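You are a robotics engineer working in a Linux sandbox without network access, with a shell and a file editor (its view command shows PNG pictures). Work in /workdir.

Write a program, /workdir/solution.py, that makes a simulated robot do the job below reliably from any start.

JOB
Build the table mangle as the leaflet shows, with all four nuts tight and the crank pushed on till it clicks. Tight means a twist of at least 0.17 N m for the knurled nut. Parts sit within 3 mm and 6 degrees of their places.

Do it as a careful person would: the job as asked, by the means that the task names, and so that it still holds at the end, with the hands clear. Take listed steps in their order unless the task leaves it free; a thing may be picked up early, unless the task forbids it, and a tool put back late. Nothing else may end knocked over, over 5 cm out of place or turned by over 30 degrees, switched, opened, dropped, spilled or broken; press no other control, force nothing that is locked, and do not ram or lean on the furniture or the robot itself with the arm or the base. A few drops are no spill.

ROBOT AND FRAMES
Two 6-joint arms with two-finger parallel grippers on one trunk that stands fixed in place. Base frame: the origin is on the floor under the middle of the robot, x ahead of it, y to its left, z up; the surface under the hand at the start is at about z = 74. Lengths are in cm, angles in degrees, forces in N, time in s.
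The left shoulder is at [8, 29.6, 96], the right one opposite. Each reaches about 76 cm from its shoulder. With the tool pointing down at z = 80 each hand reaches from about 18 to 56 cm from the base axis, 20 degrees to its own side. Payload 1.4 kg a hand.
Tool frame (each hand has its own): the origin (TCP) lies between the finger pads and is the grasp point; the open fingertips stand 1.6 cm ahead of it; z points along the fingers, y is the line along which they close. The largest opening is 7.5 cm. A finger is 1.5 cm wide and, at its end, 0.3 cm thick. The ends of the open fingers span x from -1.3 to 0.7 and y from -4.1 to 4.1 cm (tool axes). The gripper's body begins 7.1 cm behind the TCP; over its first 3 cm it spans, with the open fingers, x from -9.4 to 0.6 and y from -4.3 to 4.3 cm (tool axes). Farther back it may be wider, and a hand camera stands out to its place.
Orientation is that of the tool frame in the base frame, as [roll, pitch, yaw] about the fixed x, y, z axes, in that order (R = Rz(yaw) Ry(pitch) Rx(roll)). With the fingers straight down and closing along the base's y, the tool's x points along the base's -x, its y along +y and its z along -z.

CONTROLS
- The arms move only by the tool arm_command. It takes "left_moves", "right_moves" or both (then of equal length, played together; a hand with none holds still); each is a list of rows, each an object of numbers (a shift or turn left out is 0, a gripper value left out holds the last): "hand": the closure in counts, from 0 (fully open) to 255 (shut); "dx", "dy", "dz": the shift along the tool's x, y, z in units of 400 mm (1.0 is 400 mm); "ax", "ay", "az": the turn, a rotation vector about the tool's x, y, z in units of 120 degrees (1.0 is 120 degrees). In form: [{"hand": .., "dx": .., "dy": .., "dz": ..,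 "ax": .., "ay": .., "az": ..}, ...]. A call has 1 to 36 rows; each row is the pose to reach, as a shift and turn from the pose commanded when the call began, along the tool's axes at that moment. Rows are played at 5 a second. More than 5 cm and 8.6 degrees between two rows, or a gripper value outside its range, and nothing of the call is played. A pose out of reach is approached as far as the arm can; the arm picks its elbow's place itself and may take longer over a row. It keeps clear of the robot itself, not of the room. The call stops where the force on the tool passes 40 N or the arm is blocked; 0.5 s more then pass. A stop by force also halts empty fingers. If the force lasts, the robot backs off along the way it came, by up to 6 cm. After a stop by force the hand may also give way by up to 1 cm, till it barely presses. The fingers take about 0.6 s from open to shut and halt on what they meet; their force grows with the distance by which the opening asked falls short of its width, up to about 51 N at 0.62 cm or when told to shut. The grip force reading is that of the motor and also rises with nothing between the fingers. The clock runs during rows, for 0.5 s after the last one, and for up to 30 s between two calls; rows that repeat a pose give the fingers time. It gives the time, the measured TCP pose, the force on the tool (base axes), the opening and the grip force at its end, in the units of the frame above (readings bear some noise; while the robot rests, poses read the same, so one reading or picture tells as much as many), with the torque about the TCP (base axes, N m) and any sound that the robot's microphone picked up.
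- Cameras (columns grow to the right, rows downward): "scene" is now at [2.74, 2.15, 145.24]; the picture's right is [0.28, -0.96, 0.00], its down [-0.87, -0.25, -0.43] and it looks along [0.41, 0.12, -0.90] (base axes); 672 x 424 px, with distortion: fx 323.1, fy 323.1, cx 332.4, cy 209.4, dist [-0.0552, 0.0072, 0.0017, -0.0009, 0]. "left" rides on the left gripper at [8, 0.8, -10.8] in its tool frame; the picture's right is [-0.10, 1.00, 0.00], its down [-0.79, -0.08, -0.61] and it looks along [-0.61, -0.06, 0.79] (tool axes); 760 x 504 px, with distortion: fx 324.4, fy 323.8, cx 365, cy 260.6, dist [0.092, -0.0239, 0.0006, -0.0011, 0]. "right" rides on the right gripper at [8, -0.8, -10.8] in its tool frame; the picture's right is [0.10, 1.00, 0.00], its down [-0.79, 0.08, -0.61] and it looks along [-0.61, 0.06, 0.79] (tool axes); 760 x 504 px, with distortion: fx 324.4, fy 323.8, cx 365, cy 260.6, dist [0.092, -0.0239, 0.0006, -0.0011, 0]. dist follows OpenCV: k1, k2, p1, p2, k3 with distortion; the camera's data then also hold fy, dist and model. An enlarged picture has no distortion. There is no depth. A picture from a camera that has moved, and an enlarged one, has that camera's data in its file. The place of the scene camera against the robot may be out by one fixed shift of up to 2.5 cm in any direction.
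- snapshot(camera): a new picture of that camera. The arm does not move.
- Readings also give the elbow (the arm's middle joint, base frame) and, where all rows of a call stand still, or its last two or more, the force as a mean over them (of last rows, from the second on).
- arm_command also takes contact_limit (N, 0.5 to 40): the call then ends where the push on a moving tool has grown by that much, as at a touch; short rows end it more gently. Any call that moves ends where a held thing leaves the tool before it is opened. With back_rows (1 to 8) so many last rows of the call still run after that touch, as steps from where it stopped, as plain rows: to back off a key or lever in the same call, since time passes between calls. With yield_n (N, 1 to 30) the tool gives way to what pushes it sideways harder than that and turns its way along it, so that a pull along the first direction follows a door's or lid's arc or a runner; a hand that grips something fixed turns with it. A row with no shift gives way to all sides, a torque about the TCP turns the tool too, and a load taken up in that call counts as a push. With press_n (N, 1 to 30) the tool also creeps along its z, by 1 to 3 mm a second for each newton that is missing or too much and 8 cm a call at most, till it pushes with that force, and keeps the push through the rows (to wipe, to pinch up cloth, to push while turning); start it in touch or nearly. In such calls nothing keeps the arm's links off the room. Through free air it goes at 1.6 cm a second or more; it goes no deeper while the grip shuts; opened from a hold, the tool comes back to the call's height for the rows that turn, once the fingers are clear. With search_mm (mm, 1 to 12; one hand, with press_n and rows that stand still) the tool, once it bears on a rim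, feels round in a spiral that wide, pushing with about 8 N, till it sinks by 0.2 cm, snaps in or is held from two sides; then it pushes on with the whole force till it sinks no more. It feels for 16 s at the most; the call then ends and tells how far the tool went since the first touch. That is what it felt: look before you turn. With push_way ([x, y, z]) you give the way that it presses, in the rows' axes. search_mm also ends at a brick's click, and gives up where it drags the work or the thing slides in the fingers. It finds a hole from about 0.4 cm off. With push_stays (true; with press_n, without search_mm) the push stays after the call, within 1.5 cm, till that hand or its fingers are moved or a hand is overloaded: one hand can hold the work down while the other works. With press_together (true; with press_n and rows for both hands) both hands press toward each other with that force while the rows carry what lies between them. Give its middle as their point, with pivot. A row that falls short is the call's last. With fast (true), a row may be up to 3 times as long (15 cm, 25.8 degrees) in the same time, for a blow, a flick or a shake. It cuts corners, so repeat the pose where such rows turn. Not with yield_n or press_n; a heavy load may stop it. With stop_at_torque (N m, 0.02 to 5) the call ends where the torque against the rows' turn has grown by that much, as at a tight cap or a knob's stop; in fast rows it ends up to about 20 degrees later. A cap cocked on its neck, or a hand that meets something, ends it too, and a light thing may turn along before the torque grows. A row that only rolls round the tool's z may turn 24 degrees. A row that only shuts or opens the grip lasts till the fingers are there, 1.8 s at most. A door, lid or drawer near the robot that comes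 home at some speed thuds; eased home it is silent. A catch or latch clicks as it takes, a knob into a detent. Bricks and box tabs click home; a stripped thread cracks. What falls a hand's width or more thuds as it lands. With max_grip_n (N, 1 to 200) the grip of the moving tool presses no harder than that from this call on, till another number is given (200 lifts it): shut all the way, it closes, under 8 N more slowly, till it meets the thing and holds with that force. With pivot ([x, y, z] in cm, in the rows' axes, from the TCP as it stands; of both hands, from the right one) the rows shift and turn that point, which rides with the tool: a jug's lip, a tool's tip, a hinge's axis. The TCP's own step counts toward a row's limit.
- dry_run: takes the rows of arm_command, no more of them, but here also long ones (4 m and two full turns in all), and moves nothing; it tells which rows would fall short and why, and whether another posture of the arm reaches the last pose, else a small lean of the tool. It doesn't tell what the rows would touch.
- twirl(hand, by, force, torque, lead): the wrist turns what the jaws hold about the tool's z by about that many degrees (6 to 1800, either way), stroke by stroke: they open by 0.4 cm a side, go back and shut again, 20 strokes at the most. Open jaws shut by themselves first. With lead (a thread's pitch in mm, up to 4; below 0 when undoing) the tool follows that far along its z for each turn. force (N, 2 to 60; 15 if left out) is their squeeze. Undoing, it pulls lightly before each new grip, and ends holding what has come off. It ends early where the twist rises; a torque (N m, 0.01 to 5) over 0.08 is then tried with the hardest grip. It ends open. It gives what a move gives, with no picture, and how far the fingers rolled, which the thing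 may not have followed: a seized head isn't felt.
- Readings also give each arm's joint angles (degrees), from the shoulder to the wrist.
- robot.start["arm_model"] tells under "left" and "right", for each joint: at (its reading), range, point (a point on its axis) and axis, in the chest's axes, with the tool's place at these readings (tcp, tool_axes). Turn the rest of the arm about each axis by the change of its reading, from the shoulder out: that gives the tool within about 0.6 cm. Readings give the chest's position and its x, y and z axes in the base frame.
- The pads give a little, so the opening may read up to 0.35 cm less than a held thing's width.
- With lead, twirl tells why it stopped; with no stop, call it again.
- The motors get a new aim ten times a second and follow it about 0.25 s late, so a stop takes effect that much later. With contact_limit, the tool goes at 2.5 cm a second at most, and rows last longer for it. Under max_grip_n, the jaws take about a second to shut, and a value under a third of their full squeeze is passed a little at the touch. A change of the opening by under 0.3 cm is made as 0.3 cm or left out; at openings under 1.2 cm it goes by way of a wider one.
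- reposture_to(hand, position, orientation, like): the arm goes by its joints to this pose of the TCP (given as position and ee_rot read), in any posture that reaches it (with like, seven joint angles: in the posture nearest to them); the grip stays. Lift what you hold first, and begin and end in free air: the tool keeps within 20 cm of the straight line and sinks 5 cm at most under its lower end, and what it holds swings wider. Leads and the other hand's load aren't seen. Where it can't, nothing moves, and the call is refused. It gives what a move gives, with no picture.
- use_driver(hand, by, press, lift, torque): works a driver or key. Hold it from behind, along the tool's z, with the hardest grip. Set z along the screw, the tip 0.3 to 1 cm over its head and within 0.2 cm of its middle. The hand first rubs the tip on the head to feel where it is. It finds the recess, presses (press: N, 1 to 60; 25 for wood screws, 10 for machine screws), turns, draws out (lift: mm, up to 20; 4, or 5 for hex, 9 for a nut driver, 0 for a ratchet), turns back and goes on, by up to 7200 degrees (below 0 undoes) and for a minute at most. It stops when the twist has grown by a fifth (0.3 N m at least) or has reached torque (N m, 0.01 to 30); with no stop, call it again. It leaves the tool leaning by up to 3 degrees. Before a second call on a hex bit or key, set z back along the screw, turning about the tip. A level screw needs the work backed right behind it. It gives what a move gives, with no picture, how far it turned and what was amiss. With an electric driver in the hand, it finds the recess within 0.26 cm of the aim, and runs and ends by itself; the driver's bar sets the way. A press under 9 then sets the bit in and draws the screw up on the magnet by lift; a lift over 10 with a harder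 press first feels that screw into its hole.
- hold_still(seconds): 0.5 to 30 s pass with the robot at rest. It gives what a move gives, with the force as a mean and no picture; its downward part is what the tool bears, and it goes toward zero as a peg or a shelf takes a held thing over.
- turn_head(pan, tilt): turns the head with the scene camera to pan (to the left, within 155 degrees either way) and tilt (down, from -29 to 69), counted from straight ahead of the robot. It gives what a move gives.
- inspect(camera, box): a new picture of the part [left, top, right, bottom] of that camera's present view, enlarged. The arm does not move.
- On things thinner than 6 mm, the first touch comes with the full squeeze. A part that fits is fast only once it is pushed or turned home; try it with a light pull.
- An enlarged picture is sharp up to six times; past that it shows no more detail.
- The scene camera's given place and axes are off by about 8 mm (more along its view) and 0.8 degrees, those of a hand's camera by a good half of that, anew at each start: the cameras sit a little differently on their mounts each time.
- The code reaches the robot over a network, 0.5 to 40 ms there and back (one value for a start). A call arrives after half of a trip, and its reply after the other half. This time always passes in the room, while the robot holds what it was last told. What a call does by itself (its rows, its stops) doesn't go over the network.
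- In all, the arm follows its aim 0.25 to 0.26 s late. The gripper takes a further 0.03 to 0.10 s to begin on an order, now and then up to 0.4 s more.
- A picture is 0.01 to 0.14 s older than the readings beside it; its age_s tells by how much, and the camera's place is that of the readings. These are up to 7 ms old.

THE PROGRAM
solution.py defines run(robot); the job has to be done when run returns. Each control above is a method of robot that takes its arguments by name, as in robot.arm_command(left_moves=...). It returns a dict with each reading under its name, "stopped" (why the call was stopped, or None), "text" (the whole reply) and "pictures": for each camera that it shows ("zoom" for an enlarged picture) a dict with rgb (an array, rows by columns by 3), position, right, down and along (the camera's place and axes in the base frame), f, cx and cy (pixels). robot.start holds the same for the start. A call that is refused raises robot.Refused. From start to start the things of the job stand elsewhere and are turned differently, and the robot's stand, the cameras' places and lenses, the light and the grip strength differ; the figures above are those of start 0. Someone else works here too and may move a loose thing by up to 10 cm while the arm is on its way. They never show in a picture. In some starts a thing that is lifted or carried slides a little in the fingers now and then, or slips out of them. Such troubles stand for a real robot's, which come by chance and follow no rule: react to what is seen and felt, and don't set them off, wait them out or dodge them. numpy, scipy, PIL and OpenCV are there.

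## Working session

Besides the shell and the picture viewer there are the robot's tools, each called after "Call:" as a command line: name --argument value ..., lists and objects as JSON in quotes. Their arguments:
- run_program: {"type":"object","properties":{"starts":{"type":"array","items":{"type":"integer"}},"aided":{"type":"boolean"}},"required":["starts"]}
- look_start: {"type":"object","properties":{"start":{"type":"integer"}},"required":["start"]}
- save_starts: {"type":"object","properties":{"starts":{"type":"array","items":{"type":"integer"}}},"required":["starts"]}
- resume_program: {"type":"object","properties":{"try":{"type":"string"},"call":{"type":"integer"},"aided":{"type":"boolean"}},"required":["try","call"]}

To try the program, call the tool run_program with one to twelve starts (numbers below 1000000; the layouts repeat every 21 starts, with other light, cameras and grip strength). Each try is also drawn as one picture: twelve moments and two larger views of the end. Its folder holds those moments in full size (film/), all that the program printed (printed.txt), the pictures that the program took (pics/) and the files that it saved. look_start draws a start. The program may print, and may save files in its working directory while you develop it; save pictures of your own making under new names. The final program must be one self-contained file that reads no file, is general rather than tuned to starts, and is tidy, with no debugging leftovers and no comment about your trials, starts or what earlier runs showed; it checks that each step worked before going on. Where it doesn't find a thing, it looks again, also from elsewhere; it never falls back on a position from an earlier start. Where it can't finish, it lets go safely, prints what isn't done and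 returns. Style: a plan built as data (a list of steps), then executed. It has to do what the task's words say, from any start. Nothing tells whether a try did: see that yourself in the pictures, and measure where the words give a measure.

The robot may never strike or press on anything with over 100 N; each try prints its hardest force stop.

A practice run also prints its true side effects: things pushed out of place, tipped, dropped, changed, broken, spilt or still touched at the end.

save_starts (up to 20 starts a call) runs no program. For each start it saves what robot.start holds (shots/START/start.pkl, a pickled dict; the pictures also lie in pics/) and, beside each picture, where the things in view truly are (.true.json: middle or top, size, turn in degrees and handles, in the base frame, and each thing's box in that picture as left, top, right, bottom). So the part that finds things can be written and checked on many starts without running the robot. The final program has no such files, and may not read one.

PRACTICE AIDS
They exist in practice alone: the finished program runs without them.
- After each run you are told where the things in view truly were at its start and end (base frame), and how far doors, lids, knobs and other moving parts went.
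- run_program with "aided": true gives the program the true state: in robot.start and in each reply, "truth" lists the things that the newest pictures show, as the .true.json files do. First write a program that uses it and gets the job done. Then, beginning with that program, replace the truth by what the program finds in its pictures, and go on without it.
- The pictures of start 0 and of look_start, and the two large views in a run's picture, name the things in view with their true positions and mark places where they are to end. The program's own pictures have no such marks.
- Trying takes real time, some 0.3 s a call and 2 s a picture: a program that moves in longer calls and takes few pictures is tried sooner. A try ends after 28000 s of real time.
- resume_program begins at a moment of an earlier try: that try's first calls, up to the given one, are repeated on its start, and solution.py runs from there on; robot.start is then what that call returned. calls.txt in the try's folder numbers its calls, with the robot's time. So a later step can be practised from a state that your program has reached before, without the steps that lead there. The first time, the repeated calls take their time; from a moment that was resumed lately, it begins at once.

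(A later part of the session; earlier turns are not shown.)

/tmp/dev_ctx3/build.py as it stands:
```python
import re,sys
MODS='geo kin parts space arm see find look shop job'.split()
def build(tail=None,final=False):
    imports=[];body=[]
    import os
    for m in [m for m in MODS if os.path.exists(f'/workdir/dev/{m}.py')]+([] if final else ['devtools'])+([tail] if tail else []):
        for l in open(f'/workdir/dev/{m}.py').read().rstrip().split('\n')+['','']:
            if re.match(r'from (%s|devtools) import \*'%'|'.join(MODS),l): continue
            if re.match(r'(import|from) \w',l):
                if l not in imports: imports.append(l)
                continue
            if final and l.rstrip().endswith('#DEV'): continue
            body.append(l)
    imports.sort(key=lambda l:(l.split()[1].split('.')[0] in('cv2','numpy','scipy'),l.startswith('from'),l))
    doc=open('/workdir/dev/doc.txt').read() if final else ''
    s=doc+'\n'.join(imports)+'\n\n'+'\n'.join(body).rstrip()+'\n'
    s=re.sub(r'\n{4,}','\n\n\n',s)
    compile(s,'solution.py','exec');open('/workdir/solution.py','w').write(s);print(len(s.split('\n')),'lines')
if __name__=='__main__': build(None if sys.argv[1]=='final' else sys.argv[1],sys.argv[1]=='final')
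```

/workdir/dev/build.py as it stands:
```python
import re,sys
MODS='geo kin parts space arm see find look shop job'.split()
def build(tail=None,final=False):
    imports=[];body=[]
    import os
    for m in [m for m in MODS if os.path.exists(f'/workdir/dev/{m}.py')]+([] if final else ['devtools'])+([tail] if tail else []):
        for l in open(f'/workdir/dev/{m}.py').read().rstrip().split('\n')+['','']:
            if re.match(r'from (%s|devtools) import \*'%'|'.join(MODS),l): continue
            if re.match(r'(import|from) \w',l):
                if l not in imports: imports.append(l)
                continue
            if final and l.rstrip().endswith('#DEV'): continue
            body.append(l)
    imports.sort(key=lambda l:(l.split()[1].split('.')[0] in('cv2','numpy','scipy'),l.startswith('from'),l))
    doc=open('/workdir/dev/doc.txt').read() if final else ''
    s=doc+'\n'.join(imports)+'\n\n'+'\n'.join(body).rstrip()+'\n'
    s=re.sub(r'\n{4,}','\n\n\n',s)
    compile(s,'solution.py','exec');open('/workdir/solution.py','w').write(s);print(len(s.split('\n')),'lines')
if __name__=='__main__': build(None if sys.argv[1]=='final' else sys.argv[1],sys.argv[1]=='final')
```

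```bash
cd /workdir/dev; cat see.py; cat find.py
```

```text
from arm import *

# ---------------------------------------------------------------- finding things in pictures

# Least and greatest brightness, redness, yellowness and hue of each paint, counted from those of the table.
PAINTS = {'table': ((-0.9, -0.07, -0.09, -9), (0.6, 0.045, 0.055, 9)),
          'red': ((-1.9, 0.62, 0.2, 0), (0, 1.5, 0.8, 0.8)),
          'black': ((-3, -0.1, -0.15, -9), (-0.6, 0.28, 0.28, 9)),
          'steel': ((-3, -0.1, -0.15, -9), (-0.42, 0.24, 0.3, 9)),
          'cream': ((-0.7, 0, 0.04, 0), (0.7, 0.22, 0.32, 9)),
          'white': ((-0.6, 0.015, 0.025, 0), (0.7, 0.19, 0.21, 9)),
          'pine': ((-0.5, 0.12, 0.28, 0), (0.5, 0.35, 0.56, 9)),
          'oak': ((-0.9, 0.3, 0.4, 1.1), (0.2, 0.55, 0.75, 2)),
          'brown': ((-2, 0.25, 0.2, 0.74), (-0.25, 0.7, 0.8, 1.2)),
          'brass': ((-2, -0.1, 0.48, 1.9), (0.6, 0.75, 2.5, 99))}
PALE = ('table', 'white', 'cream')


def level(T):
    """x, y and yaw of a pose."""
    return np.array([T[0, 3], T[1, 3], heading(T[:, 0])])


def on_table(place):
    return shift(place[0], place[1], TABLE) @ turn_z(place[2])


def raised(T, height):
    return shift(z=height) @ T


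def at_height(view, shape, T, height):
    """A pose slid along the line of sight till the shape's middle is at some height."""
    ray = apply(T, shape.centre) - view.T[:3, 3]
    return shift(*ray * ((height - view.T[2, 3]) / ray[2] - 1)) @ T


def best_fit(views, shape, starts, hold, tolerance, cover=(), keep=6, fine=0.06):
    """Fits a shape from the most promising starting poses. Returns the score, the pose and its information."""
    if len(starts) > keep:
        starts = sorted(starts, key=lambda T: -edge_score(views, shape, T, tolerance, cover, 120)[0])[:keep]
    reaches = np.geomspace(3 * tolerance, 2.5 * fine, 4)
    fits = [fit_pose(views, shape, T, reaches, (T, hold), cover, 300)[0] for T in starts]
    k = int(np.argmax([edge_score(views, shape, T, fine, cover)[0] for T in fits])) if len(fits) > 1 else 0
    T, information = fit_pose(views, shape, fits[k], (2.5 * fine, 1.7 * fine), (starts[k], hold), cover, 900)
    return edge_score(views, shape, T, fine, cover)[0], T, information


def stitch(wide, pictures, f=880.):
    """One sharp view from enlarged parts of a wide picture, evened out in brightness."""
    views, whole = [View(p) for p in pictures], View(wide)
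    lo = np.min([-v.c * f / v.f for v in views], 0)
    size = tuple(int(n) for n in np.max([(v.size - 1 - v.c) * f / v.f for v in views], 0) - lo)
    total, weight = np.zeros(size[::-1] + (3,), np.float32), np.zeros(size[::-1], np.float32)
    glare = np.zeros(size[::-1], bool)
    for v in views:
        uv = np.stack(np.meshgrid(*[np.arange(10, n - 10, 6.) for n in v.size]), -1)
        a = sample(cv2.blur(v.rgb, (7, 7)), uv) + 1.
        b = sample(cv2.blur(whole.rgb, (3, 3)), (uv - v.c) * whole.f / v.f + whole.c) + 1.
        usable = (np.maximum(a, b).max(-1) < 245) & (a.min(-1) > 40)
        gain = np.float32(0.85 * (np.median((b / a)[usable], 0) if usable.sum() > 50 else 1))
        M = np.c_[np.eye(2) * f / v.f, -lo - v.c * f / v.f]
        inset = cv2.distanceTransform(np.pad(v.valid[1:-1, 1:-1], 1), cv2.DIST_L1, 3)
        w = cv2.warpAffine(inset.clip(0, 20) ** 2, M, size)
        total += cv2.warpAffine(v.rgb, M, size, flags=cv2.INTER_CUBIC, borderMode=cv2.BORDER_REPLICATE) * w[..., None] * gain
        weight += w
        glare |= cv2.warpAffine(v.glare.astype(np.uint8), M, size) > 0
    rgb = (total / np.maximum(weight, 1e-3)[..., None]).clip(0, 255).astype(np.uint8)
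    view = View(dict(pictures[0], rgb=rgb, f=f, cx=-lo[0], cy=-lo[1]))
    view.valid, view.glare = (weight > 0.5).astype(np.uint8), glare
    return view


def table_grid(step, lo=(-25, -75), hi=(105, 115)):
    x, y = np.meshgrid(np.arange(lo[0], hi[0], step), np.arange(lo[1], hi[1], step), indexing='ij')
    return np.stack([x, y, 0 * x + TABLE], -1)


def lookup(image, uv):
    ij = np.round(uv).astype(int)
    return image[..., np.clip(ij[..., 1], 0, image.shape[-2] - 1), np.clip(ij[..., 0], 0, image.shape[-1] - 1)]


class Scan:
    """A view made ready for searching: colours against the table's, and edges sorted by direction."""

    def __init__(self, view, region, tint=None):
        """region holds points that lie mostly on the table; tint is the table's colour in this camera, if known."""
        self.view, self.eye = view, view.T[:3, 3]
        self.hidden = view.valid == 0
        for shape, T, _ in view.cover:
            self.hide(shape, T, 4)
        uv = view.project(region)
        uv = uv[view.inside(uv) & ~lookup(self.hidden, uv)]
        tones = lookup(view.tones(1.2).transpose(2, 0, 1), uv).T if len(uv) > 30 else view.tones(1.2)[::4, ::4].reshape(-1, 3)
        bright = np.percentile(tones[:, 0], 80)
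        tones = tones[tones[:, 0] >= bright - 0.7]
        bare = tones[tones[:, 2] <= (np.percentile(tones[:, 2], 10) if tint is None else tint[1]) + 0.05]
        self.white = np.median(bare, 0) if len(bare) > 0.04 * len(tones) else np.r_[bright + 0.15, tint]
        if tint is not None:
            self.white[1:] = (self.white[1:] + tint) / 2
        tones = view.tones(1.2) - self.white
        self.tones = np.dstack([tones, tones[..., 2] / np.maximum(tones[..., 1], 0.1)])
        self._paints, self._ridges = {}, {}

    def hide(self, shape, T, grow=2):
        self.hidden |= cv2.dilate(self.view.mask(shape, T), disc(grow)) > 0

    def scale(self, point):
        """Pixels per centimetre at a point."""
        return self.view.f / max(3., apply(inv(self.view.T), point)[2])

    def paint(self, name):
        if name not in self._paints:
            mask = (cv2.inRange(self.tones, *PAINTS[name]) > 0) | (self.view.glare & (name in PALE))
            if name == 'steel':
                width = int(5 * self.scale(self.view.on_plane(self.view.size / 2, TABLE)))
                mask &= cv2.morphologyEx(self.tones[..., 0].copy(), cv2.MORPH_BLACKHAT, np.ones((width, width))) > 0.35
            self._paints[name] = mask
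        return self._paints[name]

    def keep_to(self, outline):
        """Hides what lies beyond an outline on the table."""
        size = self.view.size
        uv = np.stack(np.meshgrid(np.arange(0, size[0], 4.), np.arange(0, size[1], 4.)), -1)
        beyond = inset(outline, self.view.on_plane(uv + 1.5, TABLE)) < 0.4
        self.hidden |= beyond.repeat(4, 0).repeat(4, 1)[:size[1], :size[0]]

    def ridges(self, pixels):
        """For eight directions, the strength of the best edge within so many pixels."""
        pixels = max(1, round(pixels))
        if pixels not in self._ridges:
            image = self.view.tones(1.2)
            gx, gy = cv2.Sobel(image, -1, 1, 0, scale=0.25), cv2.Sobel(image, -1, 0, 1, scale=0.25)
            xx, yy, xy = (gx * gx).sum(2), (gy * gy).sum(2), (gx * gy).sum(2)
            strength, angle = (xx + yy) / (xx + yy + 0.1 ** 2), np.arctan2(2 * xy, xx - yy)
            self._ridges[pixels] = np.array([
                cv2.dilate((255 * strength * np.maximum(np.cos(angle - k * np.pi / 4), 0) ** 2).astype(np.uint8), disc(pixels))
                for k in range(8)])
        return self._ridges[pixels]

    def table(self):
        """The outline of the table's top, as far as it shows."""
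        grid = table_grid(0.5)
        uv = self.view.project(grid)
        bare = lookup(self.paint('table') & ~self.hidden, uv) & self.view.inside(uv)
        _, labels, sizes, _ = cv2.connectedComponentsWithStats(cv2.morphologyEx(bare.astype(np.uint8), cv2.MORPH_OPEN, disc(3)))
        areas = np.r_[0, sizes[1:, cv2.CC_STAT_AREA]]
        near = np.unique(labels[cv2.dilate((labels == np.argmax(areas)).astype(np.uint8), np.ones((81, 81))) > 0])
        return cv2.convexHull(grid[np.isin(labels, near[areas[near] > 400])][:, :2].astype(np.float32))[:, 0]

    def candidates(self, kind, spots, tolerance, count, tip):
        """The poses of a kind, standing on some spots, whose outline and paint agree best with the picture."""
        view, shape, found = self.view, kind.shape, []
        paint = np.where(self.hidden, 0.55, self.paint(kind.paint)).astype(np.float32)
        solids = [s for s in shape.solids if s.tag not in ('shaft', 'handle', 'stud', 'spacer', 'peg')]
        rng = np.random.default_rng(0)
        weights = np.array([np.prod(np.sort(np.ptp(s.corners, axis=0))[1:]) for s in solids])
        inner = np.array([0.3 * s.corners.mean(0) + 0.7 * rng.dirichlet(np.full(len(s.corners), 0.1)) @ s.corners
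                          for s in rng.choice(solids, 24, p=weights / weights.sum())])
        patches = np.unique(np.floor(spots[:, :2] / max(10, shape.radius)), axis=0, return_inverse=True)[1].ravel()
        for rest in kind.rests:
            for yaw in kind.yaws(rest, min(20., math.degrees(1.6 * tolerance / shape.radius))):
                R = set_down(shape, tip @ turn_z(yaw) @ rest)
                share = lookup(paint, view.project(spots[:, None] + apply(R, inner))).mean(1)
                for patch in np.unique(patches[share > 0.5]):
                    k = np.nonzero((share > 0.5) & (patches == patch))[0]
                    middle = spots[k].mean(0)
                    index = shape.outline(apply(inv(R), self.eye - middle))[0]
                    index = index[np.linspace(0, len(index) - 1, 70).astype(int)]
                    points = apply(R, shape.points[index])
                    step = view.project(middle + points + 0.05 * shape.tangents[index] @ R[:3, :3].T) - view.project(middle + points)
                    direction = np.round(np.arctan2(step[:, 0], -step[:, 1]) * 8 / np.pi).astype(int) % 8
                    ij = np.clip(view.project(spots[k, None] + points).round(), 0, view.size - 1).astype(int)
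                    edges = self.ridges(tolerance * self.scale(spots.mean(0)))[direction, ij[..., 1], ij[..., 0]] / 255
                    score = np.where(self.hidden[ij[..., 1], ij[..., 0]], 0.4, edges).mean(1) * (0.5 + share[k] / 2)
                    if kind.small:
                        uv = view.project(middle + points)
                        rays = circle(1, n=16)
                        rim = uv[np.argmax(uv @ rays.T, 0)] + rays * 0.45 * self.scale(middle) - view.project(middle)
                        score *= 1 - 0.8 * lookup(paint, view.project(spots[k, None]) + rim).mean(1)
                    found += [(score[i], shift(*spots[k[i]]) @ R) for i in np.argsort(-score)[:1 if kind.small else 2]]
        chosen = []
        for _, T in sorted(found, key=lambda f: -f[0]):
            if len(chosen) < count and not any(likeness(kind, T, U) < 3.5 * tolerance for U in chosen):
                chosen.append(T)
        return chosen

    def agreement(self, kind, T, tolerance):
        """How well a kind at a pose explains the edges and the paint in the picture (0 to 1), and how much of it shows."""
        view, shape = self.view, kind.shape
        M, t = inv(view.T) @ T, Trace(view, shape, T, 2.5 * tolerance)
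        whole = len(shape.outline(inv(M)[:3, 3])[0])
        if t.n < 10:
            return 0., 0.
        shown = ~lookup(self.hidden, t.uv)
        weights = (0.5 + 0.5 * t.contour) * shown
        edges = weights @ t.support(M, max(1., tolerance * t.scale)) / max(weights.sum(), 1.)
        mask = view.mask(shape, T)
        x, y, w, h = cv2.boundingRect(cv2.dilate(mask, np.ones((31, 31))))
        mask, paint, open_ = (a[y:y + h, x:x + w] for a in (mask, self.paint(kind.paint), ~self.hidden))
        within, rim = (mask > 0) & open_, (cv2.dilate(mask, disc(min(15, 0.5 * t.scale))) > mask) & open_
        fill, spill = paint[within].sum() / (within.sum() + 1), paint[rim].sum() / (rim.sum() + 1)
        return edges ** (0.6 if kind is PAN else 1) * min(1., fill / 0.6) * max(0., 1 - 1.5 * spill * kind.small), shown.mean() * min(1., t.n / min(whole, 500))

    def best(self, kind, spots, tolerance, count, tip=np.eye(4), height=0.1, tilt=0.5):
        """Things of a kind that may stand on some spots, the likeliest first."""
        things = []
        for T in self.candidates(kind, spots, tolerance, count, tip):
            hold = stiffness((1 + height, 1 + height, height), (tilt, tilt, 10), pose(T[:3, :3].T, kind.shape.centre))
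            fine = max(0.04, 1.1 / self.scale(T[:3, 3]))
            T = best_fit([self.view], kind.shape, [T], hold, tolerance * 0.7, fine=fine)[1]
            score, shown = self.agreement(kind, T, fine)
            things.append(Thing(kind, T, score * min(1., 0.4 + shown) if shown > 0.25 else 0.))
        return sorted(things, key=lambda t: -t.score)

    def blobs(self, paint):
        """Places where a patch of some paint stands that may be a small part."""
        mask = self.paint(paint) & ~self.hidden
        mask = cv2.morphologyEx(cv2.morphologyEx(mask.astype(np.uint8), cv2.MORPH_CLOSE, disc(2)), cv2.MORPH_OPEN, disc(2.5))
        depth = cv2.GaussianBlur(cv2.distanceTransform(mask, cv2.DIST_L2, 3), (0, 0), 2)
        peaks = np.argwhere((depth == cv2.dilate(depth, disc(8))) & (depth > 2))
        peaks = peaks[np.argsort(-depth[tuple(peaks.T)])]
        out = []
        for (v, u), point in zip(peaks, self.view.on_plane(peaks[:, ::-1], TABLE + 1.3)):
            if 0.22 < depth[v, u] / self.scale(point) < 2 and all(np.linalg.norm(point - other) > 1.9 for other in out):
                out.append(point)
        return out[:14]


def true_level(view, things):
    """The pose of a camera, corrected in height and tilt so that some things lie flat on the table."""
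    eye = shift(*view.T[:3, 3])
    information, pull = stiffness((0.01, 0.01, 2), (1, 1, 0.01)), np.zeros(6)
    for thing in things:
        T, known = fit_pose([view], thing.shape, thing.T, (0.5, 0.3, 0.2), (thing.T, stiffness(3, 5)), most=900)
        rest = min((on_table(level(T @ inv(R))) @ R for R in thing.kind.rests), key=lambda U: gap(U, T)[1])
        upright = adjoint(pose(rest))[2:5]
        weight = np.linalg.inv(upright @ np.linalg.inv(known) @ upright.T + np.diag([0.08, 0.004, 0.004]) ** 2)
        J = upright @ adjoint(inv(T) @ eye)
        information, pull = information + J.T @ weight @ J, pull + J.T @ weight @ upright @ untwist(inv(T) @ rest)
    return eye @ twist(np.linalg.solve(information, pull)) @ inv(eye) @ view.T


def inset(outline, points):
    """How far points lie inside a convex outline."""
    sides = unit(np.roll(outline, -1, 0) - outline)
    normals = sides[:, ::-1] * (-1, 1)
    normals *= np.sign(normals[0] @ (outline.mean(0) - outline[0]))
    return (points[..., :2] @ normals.T - (outline * normals).sum(1)).min(-1)


def seat_misread(view, T):
    """Whether the shading of a wooden bearing shows its round seat on the face that the pose has flat, or the other way."""
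    eye = apply(inv(T), view.T[:3, 3])
    ys, height = np.linspace(-0.62, 0.62, 13), WOOD_HEIGHT * (eye[2] > 0)
    if abs(unit(eye - (0, 0, height))[2]) < 0.45:
        return False
    patch = np.array([[(x, y, height) for x in np.linspace(-0.8, 0.8, 9)] for y in ys])
    light = np.log(sample(view.rgb.sum(2, dtype=np.float32), view.project(apply(T, patch))).mean(1) + 10)
    bend = np.std(light - np.polyval(np.polyfit(ys, light, 1), ys))
    trace('seat', height, bend * 100, light.std() * 100)  #DEV
    return bend < 0.012 and light.std() < 0.06 if height else bend > 0.035


def likeness(kind, A, B):
    """How far apart the corners of a kind lie in two poses, its symmetry allowed for."""
    corners = np.array([kind.shape.lo, kind.shape.hi, np.r_[kind.shape.lo[0], kind.shape.hi[1:]]])
    return np.linalg.norm(apply(A @ kind.turns, corners) - apply(B, corners), axis=2).max(1).min()
from see import *

# ---------------------------------------------------------------- what is where

TABLE_MIDDLE = table_grid(1, (30, -20), (62, 65)).reshape(-1, 3)
ON_CRADLE = 0.9


class Stock:
    """The things that have been found, and the table that they lie on."""

    def __init__(self):
        self.things, self.outline = [], None
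        self.grid = table_grid(1.)
        self.seen = np.zeros(self.grid.shape[:2], bool)

    def of_kind(self, *kinds):
        return [t for t in self.things if t.kind in kinds]

    def missing(self, kinds=PARTS):
        return [kind for kind in kinds if len(self.of_kind(kind)) < kind.count]

    @property
    def frame(self):
        return self.of_kind(FRAME)[0]

    def set_frame(self, T):
        self.frame.T = T
        for thing in self.things:
            if thing.place is not None:
                thing.T = T @ thing.place

    def carry(self, T):
        """Moves the whole map."""
        for thing in self.things:
            thing.T = T @ thing.T
        self.outline = apply(T, section(self.outline, 2, TABLE))[:, :2]

    def cover(self, thing):
        """The things that may hide parts of a thing."""
        return [(t.shape, t.T, 0.05) for t in self.things
                if t is not thing and np.linalg.norm(t.centre - thing.centre) < t.shape.radius + thing.shape.radius + 12]

    def ground(self, points):
        """Points set down on the table, or on the flat things that lie there."""
        out = np.array(points, float)
        out[..., 2] = TABLE
        for thing in self.of_kind(PEG_BOARD, BOARD, CRADLE, FRAME):
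            if thing.place is None:
                corners = thing.shape.solids[0].corners
                over = (np.abs(apply(inv(thing.T), out)[..., :2]) < corners.max(0)[:2]).all(-1)
                out[..., 2] = np.where(over, np.maximum(out[..., 2], thing.T[2, 3] + corners[:, 2].max()), out[..., 2])
        return out

    def screen(self, scan, *without):
        """Hides the known things in a scan, but for the flat ones that others may lie on."""
        for thing in self.things:
            if thing not in without and (thing.kind not in (BOARD, PEG_BOARD) or thing.place is not None):
                scan.hide(thing.shape, thing.T, 0.25 * scan.scale(thing.centre))

    def find_large(self, scan, kind, height=0.1):
        """Adds the missing things of one kind that a scan shows."""
        step = 1.4 if kind is LEAFLET else 0.7
        spots = table_grid(step).reshape(-1, 3)
        spots = spots[inset(self.outline, spots) > -3]
        uv = scan.view.project(spots + (0, 0, 1 if kind is FRAME else kind.shape.centre[2]))
        reach = 3 * scan.scale(scan.view.on_plane(scan.view.size / 2, TABLE)) if kind in (CRANK, RAIL) else 3
        painted = cv2.morphologyEx((scan.paint(kind.paint) & ~scan.hidden).astype(np.uint8), cv2.MORPH_OPEN, disc(2.5))
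        spots = spots[(lookup(cv2.dilate(painted, np.ones((int(2 * reach),) * 2)), uv) > 0) & scan.view.inside(uv, -100)]
        if kind in (DRIVE_ROLLER, TOP_ROLLER):
            spots = spots + (0, 0, ON_CRADLE)
        found = scan.best(kind, spots, 0.7 * step, 7 + kind.count, height=height) if len(spots) else []
        trace('large', kind.name, *[t.score for t in found[:4]])  #DEV
        for thing in found:
            apart = all(np.linalg.norm(thing.centre - t.centre) > 4 for t in self.things if t.kind is not CRADLE)
            if kind in self.missing([kind]) and thing.score > 0.3 and apart:
                self.things.append(thing)
                if kind not in (BOARD, PEG_BOARD):
                    scan.hide(thing.shape, thing.T, 0.25 * scan.scale(thing.centre))
                if kind is TOP_ROLLER and self.of_kind(DRIVE_ROLLER) and self.missing([CRADLE]):
                    middle = (thing.T[:3, 3] + self.of_kind(DRIVE_ROLLER)[0].T[:3, 3]) / 2
                    self.things.append(Thing(CRADLE, on_table([middle[0], middle[1], heading(thing.T[:, 0])])))
                    scan.hide(CRADLE.shape, self.things[-1].T, 0.8 * scan.scale(middle))

    def sunk(self, thing):
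        """How deep a thing reaches into the table or the flat things on it."""
        points = apply(thing.T, thing.shape.points[::7])
        flats = [t for t in self.of_kind(PEG_BOARD, BOARD) if t.place is None]
        return max([TABLE - points[:, 2].min()] + [-t.shape.distance(apply(inv(t.T), points)).min() for t in flats])

    def identify(self, scan, paint, point, spread, count=3):
        """The small part of some paint that fits best near a point: lying level, or else tipped on an edge."""
        steps = np.arange(-spread, spread + 0.01, 0.2)
        spots = self.ground(point + np.array([(a, b, 0) for a in steps for b in steps]))
        around = section(circle(1.8 + spread / 2), 2, 0)
        uphill = (self.ground(point + around)[:, 2] - TABLE) @ around
        found = []
        for kind in [kind for kind in PARTS if kind.small and kind.paint == paint]:
            for height in np.unique(spots[:, 2].round(1)):
                found += [(t.score, t) for t in scan.best(kind, spots[spots[:, 2].round(1) == height], 0.2, count, height=0.01, tilt=0.3)]
            if np.linalg.norm(uphill) > 0.5 and kind is not SPRING and max(found, default=(0,), key=lambda f: f[0])[0] < 0.72:
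                for angle in (14, 30):
                    tip = pose(rot(unit(np.cross(uphill, (0, 0, 1))) * math.radians(angle)))
                    found += [(t.score - 0.06, t) for t in scan.best(kind, spots * (1, 1, 0) + (0, 0, TABLE), 0.2, count, tip, 0.1, 10)]
        return max(found, key=lambda f: f[0] - 0.15 * (self.sunk(f[1]) > 0.35), default=(0, None))[1]

    def find_small(self, scan, enlarge=None):
        """Adds the missing small parts that a scan shows; enlarge gives a closer scan of a place."""
        found = []
        for paint in sorted({kind.paint for kind in self.missing() if kind.small}):
            for point in scan.blobs(paint):
                thing = self.identify(scan, paint, point, 1.)
                if thing and thing.score > 0.15 and enlarge:
                    thing = self.identify(enlarge(thing.centre), paint, thing.centre, 0.6, 3)
                found += [thing] if thing else []
        found.sort(key=lambda t: -t.score)
        trace('small', *['%s %.2f' % (t.kind.name[:3], t.score) for t in found])  #DEV
        for thing in found:
            apart = all(np.linalg.norm(thing.centre - t.centre) > 1.7 for t in self.things if t.kind.small)
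            if self.missing([thing.kind]) and thing.score > 0.3 and apart:
                self.things.append(thing)
```

```bash
cd /workdir/dev; for f in e4 e5 e6 e7 d4; do echo "## $f"; cat $f.py; done; ls ../runs | tail -30; cat ../L; ls ../start0/pics
```

```text
## e4
from devtools import *
def compare(shop,robot):
    E=[]
    for t in robot.start['truth']:
        c=shop.of_kind(NAMES[t['name']]);e=min([t['centre']-x.centre for x in c]+[np.ones(3)*9],key=np.linalg.norm);E.append(e)
    m=np.median(E,0);trace('map errors',*['%s %.1f'%(t['name'][:9],np.linalg.norm(e-m)) for e,t in zip(E,robot.start['truth']) if np.linalg.norm(e-m)>.5],m,'missing',*[k.name for k in shop.missing()])
@guarded
def run(robot):
    shop=Fitter(robot);shop.prepare();compare(shop,robot);save_state(shop,'map')
## e5
from devtools import *
@guarded
def run(robot):
    shop=load_state('023_start8/state_0.pkl',robot);L,R=shop.arms;upright(shop)
    F=shop.frame
    T=[F.T@shift(-CHEEK,0,18.5)@turn_z(a)@TOOL_DOWN for a in (90,-90)];T=max(T,key=lambda T:L.joints(T)[1])
    shop.go(L,raised(T,2),3.2);shop.see_frame([L.look()],.5)
    T=[F.T@shift(-CHEEK,0,18.5)@turn_z(a)@TOOL_DOWN for a in (90,-90)];T=max(T,key=lambda T:L.joints(T)[1])
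    L.reach(T)
    for d in np.arange(2,5.5,.4):
        ok=L.feel(raised(T,-d));trace('probe',18.5-d,(inv(F.T)@L.T)[:3,3],np.array(L['wrist_force']))
        if not ok or (inv(F.T)@L.T)[2,3]>18.5-d+.3: break
    L.reach(raised(T,2))
    do_steps(shop,robot,range(1,10))
## e6
from devtools import *
@guarded
def run(robot):
    shop=load_state('027_start8/state_9.pkl',robot);L,R=shop.arms
    do_steps(shop,robot,[10])
## e7
from devtools import *
@guarded
def run(robot):
    shop=load_state('029_start8/state_10.pkl',robot);L,R=shop.arms
    arm,place=shop.result;arm=L;step=PLAN[10]
    nut=[t for t in shop.of_kind(NUT) if t.place is not None][0]
    P=lambda a,l=0.06: shop.on_way(arm,step,place@turn_z(-a),l)
    arm.move([P(-60,3),P(-60)],1.);shop.see_nut(arm,nut,step,place,0.);arm.reach(P(-60));arm.close(200)
    truth(robot,'nut',fresh=False)
    for a in list(np.arange(-60,-20,2.))+list(np.arange(-20,30,5.)):
        arm.play(chain('left',arm.joints(np.array([P(a)]*3))[0])[0])
        lag=np.degrees(rvec(P(a)[:3,:3]@arm.T[:3,:3].T))
        arm.look(apply(nut.T,nut.shape.corners),3.5)
        t=[x for x in robot.truth if 'nut' in x['name'] and x['centre'][2]>90][0]
        trace('ramp',a,lag,np.array(arm['torque']),np.array(arm['wrist_force']),arm['width'],t['yaw'],t['centre'],{k:v for k,v in t.items() if k not in('name','centre','size','yaw','tilt','foot_top_z','box')})
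    arm.open(3.4)
## d4
from devtools import *
class R: start={}
shop=load_state('027_start8/state_9.pkl',R)
for t in shop.things: print(t.kind.name,t.centre,t.place is not None)
for i in range(10,17):
    s=PLAN[i];things=[t for t in shop.of_kind(s.kind) if t.place is None]
    st=shop.stations(s,shop.relief(*things))
    for x in st:
        for k in (0,1): x.check(k)
    print(i,[x.costs.min((1,2)) for x in st][:3], [np.isfinite(x.costs).sum() for x in st][:24])
013_start30
014_start28
015_start8
016_start8
017_start8
018_start8
019_start8
020_start8
021_start8
022_start8
023_start8
024_start8
025_start8
026_start8
027_start8
028_start8
029_start8
030_start8
031_start21
031_start22
031_start23
031_start24
031_start25
031_start26
031_start27
031_start28
031_start30
031_start31
031_start32
031_start33
#!/bin/bash
cd /workdir; d=$(ls -d runs/*|tail -1); cut -c1-${W:-170} $d/log.txt | grep -v -e ' large ' -e ' sight ' | grep -E -v "${1:-XXXX}" | sed 's/-0\.00/0/g; s/0\.00/0/g; s/ 0\./ ./g; s/-0\./-./g; s/\[0\./[./g; s/wooden bearing/wood/; s/brass bearing/brass/; s/knurled nut/nut/'
000_left.json
000_left.png
000_right.json
000_right.png
000_scene.json
000_scene.png
```

```bash
cd /workdir/dev; python3 build.py e4
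```

```text
2454 lines
```

Call:
run_program --starts '[28,30,34,35,36]' --aided true

```text
start 28: the program ran to its end; ended at 211 s after 104 calls; force stops 0; side effects: none; picture: runs/032_start28/film.png
truly, at the start (base frame, cm): mangle frame middle [46.8, 14.6, 84.7], turned 167.0 degrees; drip pan middle [32.2, 58.0, 75.0], turned 18.0 degrees; drive roller middle [47.1, 35.9, 77.4], turned 92.0 degrees; top roller middle [45.4, 44.5, 77.4], turned -88.0 degrees; wooden bearing middle [54.7, -4.9, 75.1], turned -40.0 degrees; brass bearing middle [41.8, -10.3, 76.1], turned -25.0 degrees; coil spring middle [38.3, -29.6, 75.3], turned -132.0 degrees; feed board middle [34.5, -17.0, 74.6], turned -90.0 degrees; wooden bearing middle [43.0, -22.3, 75.1], turned -94.0 degrees; brass bearing middle [21.5, -23.9, 77.0], turned -59.0 degrees; coil spring middle [22.8, -36.1, 75.3], turned -87.0 degrees; feed board middle [48.5, -17.0, 74.6], turned -90.0 degrees; top rail middle [23.1, 26.4, 75.9], turned 87.0 degrees; knurled nut middle [18.7, 2.3, 74.8], turned 40.0 degrees; knurled nut middle [34.7, -44.5, 74.8], turned -55.0 degrees; knurled nut middle [42.9, -31.6, 74.8], turned 108.0 degrees
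truly, at the end (base frame, cm): mangle frame middle [46.8, 14.6, 84.7], turned 167.0 degrees; drip pan middle [32.2, 58.0, 75.0], turned 18.0 degrees; drive roller middle [47.1, 35.9, 77.4], turned 92.0 degrees; top roller middle [45.4, 44.5, 77.4], turned -88.0 degrees; wooden bearing middle [54.7, -4.9, 75.1], turned -40.0 degrees; brass bearing middle [41.8, -10.3, 76.1], turned -25.0 degrees; coil spring middle [38.3, -29.6, 75.3], turned -132.0 degrees; feed board middle [34.5, -17.0, 74.6], turned -90.0 degrees; wooden bearing middle [43.0, -22.3, 75.1], turned -94.0 degrees; brass bearing middle [21.5, -23.9, 77.0], turned -59.0 degrees; coil spring middle [22.8, -36.1, 75.3], turned -87.0 degrees; feed board middle [48.5, -17.0, 74.6], turned -90.0 degrees; top rail middle [23.1, 26.4, 75.9], turned 87.0 degrees; knurled nut middle [18.7, 2.3, 74.8], turned 40.0 degrees; knurled nut middle [34.7, -44.5, 74.8], turned -55.0 degrees; knurled nut middle [16.9, -3.2, 74.8], turned -108.0 degrees

start 30: the program ran to its end; ended at 203 s after 94 calls; force stops 0; side effects: none; picture: runs/032_start30/film.png
truly, at the start (base frame, cm): mangle frame middle [64.9, 16.8, 84.7], turned 82.0 degrees; drive roller middle [39.1, 37.4, 77.4], turned 90.0 degrees; top roller middle [37.7, 46.1, 77.4], turned -90.0 degrees; wooden bearing middle [35.2, -16.3, 75.5], turned -11.0 degrees; brass bearing middle [49.6, 6.6, 76.1], turned -106.0 degrees; coil spring middle [48.3, -17.4, 75.3], turned -139.0 degrees; feed board middle [41.8, -10.3, 74.6], turned -86.0 degrees; wooden bearing middle [61.4, -15.2, 75.1], turned -79.0 degrees; brass bearing middle [60.7, -6.7, 76.1], turned -108.0 degrees; coil spring middle [32.6, -0.8, 75.3], turned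 88.0 degrees; feed board middle [53.5, -17.0, 74.6], turned -90.0 degrees; top rail middle [37.0, 19.2, 75.9], turned -8.0 degrees; knurled nut middle [26.6, 5.9, 74.8], turned -103.0 degrees; knurled nut middle [40.1, -28.8, 74.8], turned 115.0 degrees; knurled nut middle [46.1, -5.5, 75.1], turned -89.0 degrees; knurled nut middle [49.1, 1.4, 74.8], turned 39.0 degrees
truly, at the end (base frame, cm): mangle frame middle [64.9, 16.8, 84.7], turned 82.0 degrees; drip pan middle [34.8, 65.9, 75.0], turned 26.0 degrees; drive roller middle [39.1, 37.4, 77.4], turned 90.0 degrees; top roller middle [37.7, 46.1, 77.4], turned -90.0 degrees; wooden bearing middle [35.2, -16.3, 75.5], turned -11.0 degrees; brass bearing middle [49.6, 6.6, 76.1], turned -106.0 degrees; coil spring middle [48.3, -17.4, 75.3], turned -139.0 degrees; feed board middle [41.8, -10.3, 74.6], turned -86.0 degrees; wooden bearing middle [61.4, -15.2, 75.1], turned -79.0 degrees; brass bearing middle [60.7, -6.7, 76.1], turned -108.0 degrees; coil spring middle [32.6, -0.8, 75.3], turned 88.0 degrees; feed board middle [53.5, -17.0, 74.6], turned -90.0 degrees; top rail middle [37.0, 19.2, 75.9], turned -8.0 degrees; knurled nut middle [26.6, 5.9, 74.8], turned -103.0 degrees; knurled nut middle [40.1, -28.8, 74.8], turned 115.0 degrees; knurled nut middle [46.1, -5.5, 75.1], turned -89.0 degrees

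start 34: the program ran to its end; ended at 204 s after 93 calls; force stops 0; side effects: none; picture: runs/032_start34/film.png
truly, at the start (base frame, cm): mangle frame middle [58.4, 15.6, 84.7], turned -171.0 degrees; drip pan middle [36.2, 59.9, 75.0], turned -138.0 degrees; drive roller middle [51.2, 37.2, 77.4], turned 91.0 degrees; top roller middle [49.6, 45.9, 77.4], turned -89.0 degrees; wooden bearing middle [53.3, -6.4, 75.1], turned -104.0 degrees; brass bearing middle [51.2, -27.0, 76.1], turned -146.0 degrees; coil spring middle [35.5, 0.8, 75.3], turned 38.0 degrees; feed board middle [43.7, -14.5, 74.6], turned -91.0 degrees; wooden bearing middle [29.1, -11.8, 76.0], turned -62.0 degrees; brass bearing middle [51.8, -1.2, 76.1], turned -113.0 degrees; coil spring middle [38.1, -42.6, 75.3], turned 36.0 degrees; feed board middle [62.2, -19.2, 74.6], turned -82.0 degrees; top rail middle [34.7, 18.5, 75.9], turned 95.0 degrees; knurled nut middle [52.6, -36.1, 74.8], turned -160.0 degrees; knurled nut middle [28.7, -1.6, 74.8], turned -62.0 degrees; knurled nut middle [52.2, -19.0, 74.8], turned -165.0 degrees
truly, at the end (base frame, cm): mangle frame middle [58.4, 15.6, 84.7], turned -171.0 degrees; drip pan middle [36.2, 59.9, 75.0], turned -138.0 degrees; drive roller middle [51.2, 37.2, 77.4], turned 91.0 degrees; top roller middle [49.6, 45.9, 77.4], turned -89.0 degrees; wooden bearing middle [53.3, -6.4, 75.1], turned -104.0 degrees; brass bearing middle [51.2, -27.0, 76.1], turned -146.0 degrees; coil spring middle [35.5, 0.8, 75.3], turned 38.0 degrees; feed board middle [43.7, -14.5, 74.6], turned -91.0 degrees; wooden bearing middle [29.1, -11.8, 76.0], turned -62.0 degrees; brass bearing middle [51.8, -1.2, 76.1], turned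 -113.0 degrees; coil spring middle [38.1, -42.6, 75.3], turned 36.0 degrees; feed board middle [62.2, -19.2, 74.6], turned -82.0 degrees; top rail middle [34.7, 18.5, 75.9], turned 95.0 degrees; knurled nut middle [52.6, -36.1, 74.8], turned -160.0 degrees; knurled nut middle [28.7, -1.6, 74.8], turned -62.0 degrees; knurled nut middle [52.2, -19.0, 74.8], turned -165.0 degrees

start 35: the program ran to its end; ended at 201 s after 91 calls; force stops 0; side effects: none; picture: runs/032_start35/film.png
truly, at the start (base frame, cm): mangle frame middle [60.5, 16.4, 84.7], turned 179.0 degrees; drip pan middle [34.0, 67.3, 75.0], turned -114.0 degrees; drive roller middle [52.5, 35.0, 77.4], turned 88.0 degrees; top roller middle [51.4, 43.8, 77.4], turned -92.0 degrees; wooden bearing middle [47.4, -26.7, 75.1], turned -35.0 degrees; brass bearing middle [32.8, -15.7, 77.0], turned 133.0 degrees; coil spring middle [20.8, -17.1, 75.3], turned 16.0 degrees; feed board middle [39.5, -12.0, 74.6], turned -90.0 degrees; wooden bearing middle [37.1, 16.6, 75.1], turned 144.0 degrees; brass bearing middle [38.9, 8.0, 76.1], turned -54.0 degrees; coil spring middle [48.6, -9.3, 75.3], turned -19.0 degrees; feed board middle [56.9, -11.5, 74.6], turned -103.0 degrees; top rail middle [27.3, 22.1, 75.9], turned -88.0 degrees; knurled nut middle [40.5, -29.7, 74.8], turned -38.0 degrees; knurled nut middle [44.8, -0.9, 74.8], turned -69.0 degrees; knurled nut middle [44.3, -21.6, 74.8], turned 86.0 degrees
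truly, at the end (base frame, cm): mangle frame middle [60.5, 16.4, 84.7], turned 179.0 degrees; drip pan middle [34.0, 67.3, 75.0], turned -114.0 degrees; drive roller middle [52.5, 35.0, 77.4], turned 88.0 degrees; top roller middle [51.4, 43.8, 77.4], turned -92.0 degrees; wooden bearing middle [47.4, -26.7, 75.1], turned -35.0 degrees; brass bearing middle [32.8, -15.7, 77.0], turned 133.0 degrees; coil spring middle [20.8, -17.1, 75.3], turned 16.0 degrees; feed board middle [39.5, -12.0, 74.6], turned -90.0 degrees; wooden bearing middle [37.1, 16.6, 75.1], turned 144.0 degrees; brass bearing middle [38.9, 8.0, 76.1], turned -54.0 degrees; coil spring middle [48.6, -9.3, 75.3], turned -19.0 degrees; feed board middle [56.9, -11.5, 74.6], turned -103.0 degrees; top rail middle [27.3, 22.1, 75.9], turned -88.0 degrees; knurled nut middle [40.5, -29.7, 74.8], turned -38.0 degrees; knurled nut middle [44.8, -0.9, 74.8], turned -69.0 degrees; knurled nut middle [44.3, -21.6, 74.8], turned 86.0 degrees

start 36: the program ran to its end; ended at 205 s after 90 calls; force stops 0; side effects: none; picture: runs/032_start36/film.png
truly, at the start (base frame, cm): mangle frame middle [59.9, 32.3, 84.7], turned 178.0 degrees; drip pan middle [33.8, 74.4, 75.0], turned 103.0 degrees; drive roller middle [40.2, 50.0, 77.4], turned 93.0 degrees; top roller middle [38.2, 58.6, 77.4], turned -87.0 degrees; wooden bearing middle [45.1, -12.5, 75.1], turned 13.0 degrees; brass bearing middle [48.8, 4.3, 76.1], turned -140.0 degrees; coil spring middle [45.7, -0.8, 75.3], turned 111.0 degrees; feed board middle [36.9, 1.1, 74.6], turned -88.0 degrees; wooden bearing middle [54.3, 17.8, 75.1], turned -20.0 degrees; brass bearing middle [40.2, 18.6, 76.1], turned -112.0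 degrees; coil spring middle [51.9, -18.9, 75.3], turned 179.0 degrees; feed board middle [53.5, -2.0, 74.6], turned -90.0 degrees; top rail middle [27.0, 27.7, 75.9], turned -93.0 degrees; knurled nut middle [46.5, -20.2, 74.8], turned 37.0 degrees; knurled nut middle [24.4, -21.7, 74.8], turned -177.0 degrees; knurled nut middle [28.6, -1.3, 75.7], turned -82.0 degrees
truly, at the end (base frame, cm): mangle frame middle [59.9, 32.3, 84.7], turned 178.0 degrees; drip pan middle [33.8, 74.4, 75.0], turned 103.0 degrees; drive roller middle [40.2, 50.0, 77.4], turned 93.0 degrees; top roller middle [38.2, 58.6, 77.4], turned -87.0 degrees; wooden bearing middle [45.1, -12.5, 75.1], turned 13.0 degrees; brass bearing middle [48.8, 4.3, 76.1], turned -140.0 degrees; coil spring middle [45.7, -0.8, 75.3], turned 111.0 degrees; feed board middle [36.9, 1.1, 74.6], turned -88.0 degrees; wooden bearing middle [54.3, 17.8, 75.1], turned -20.0 degrees; brass bearing middle [40.2, 18.6, 76.1], turned -112.0 degrees; coil spring middle [51.9, -18.9, 75.3], turned 179.0 degrees; feed board middle [53.5, -2.0, 74.6], turned -90.0 degrees; top rail middle [27.0, 27.7, 75.9], turned -93.0 degrees; knurled nut middle [46.5, -20.2, 74.8], turned 37.0 degrees; knurled nut middle [24.4, -21.7, 74.8], turned -177.0 degrees; knurled nut middle [28.6, -1.3, 75.7], turned -82.0 degrees
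```

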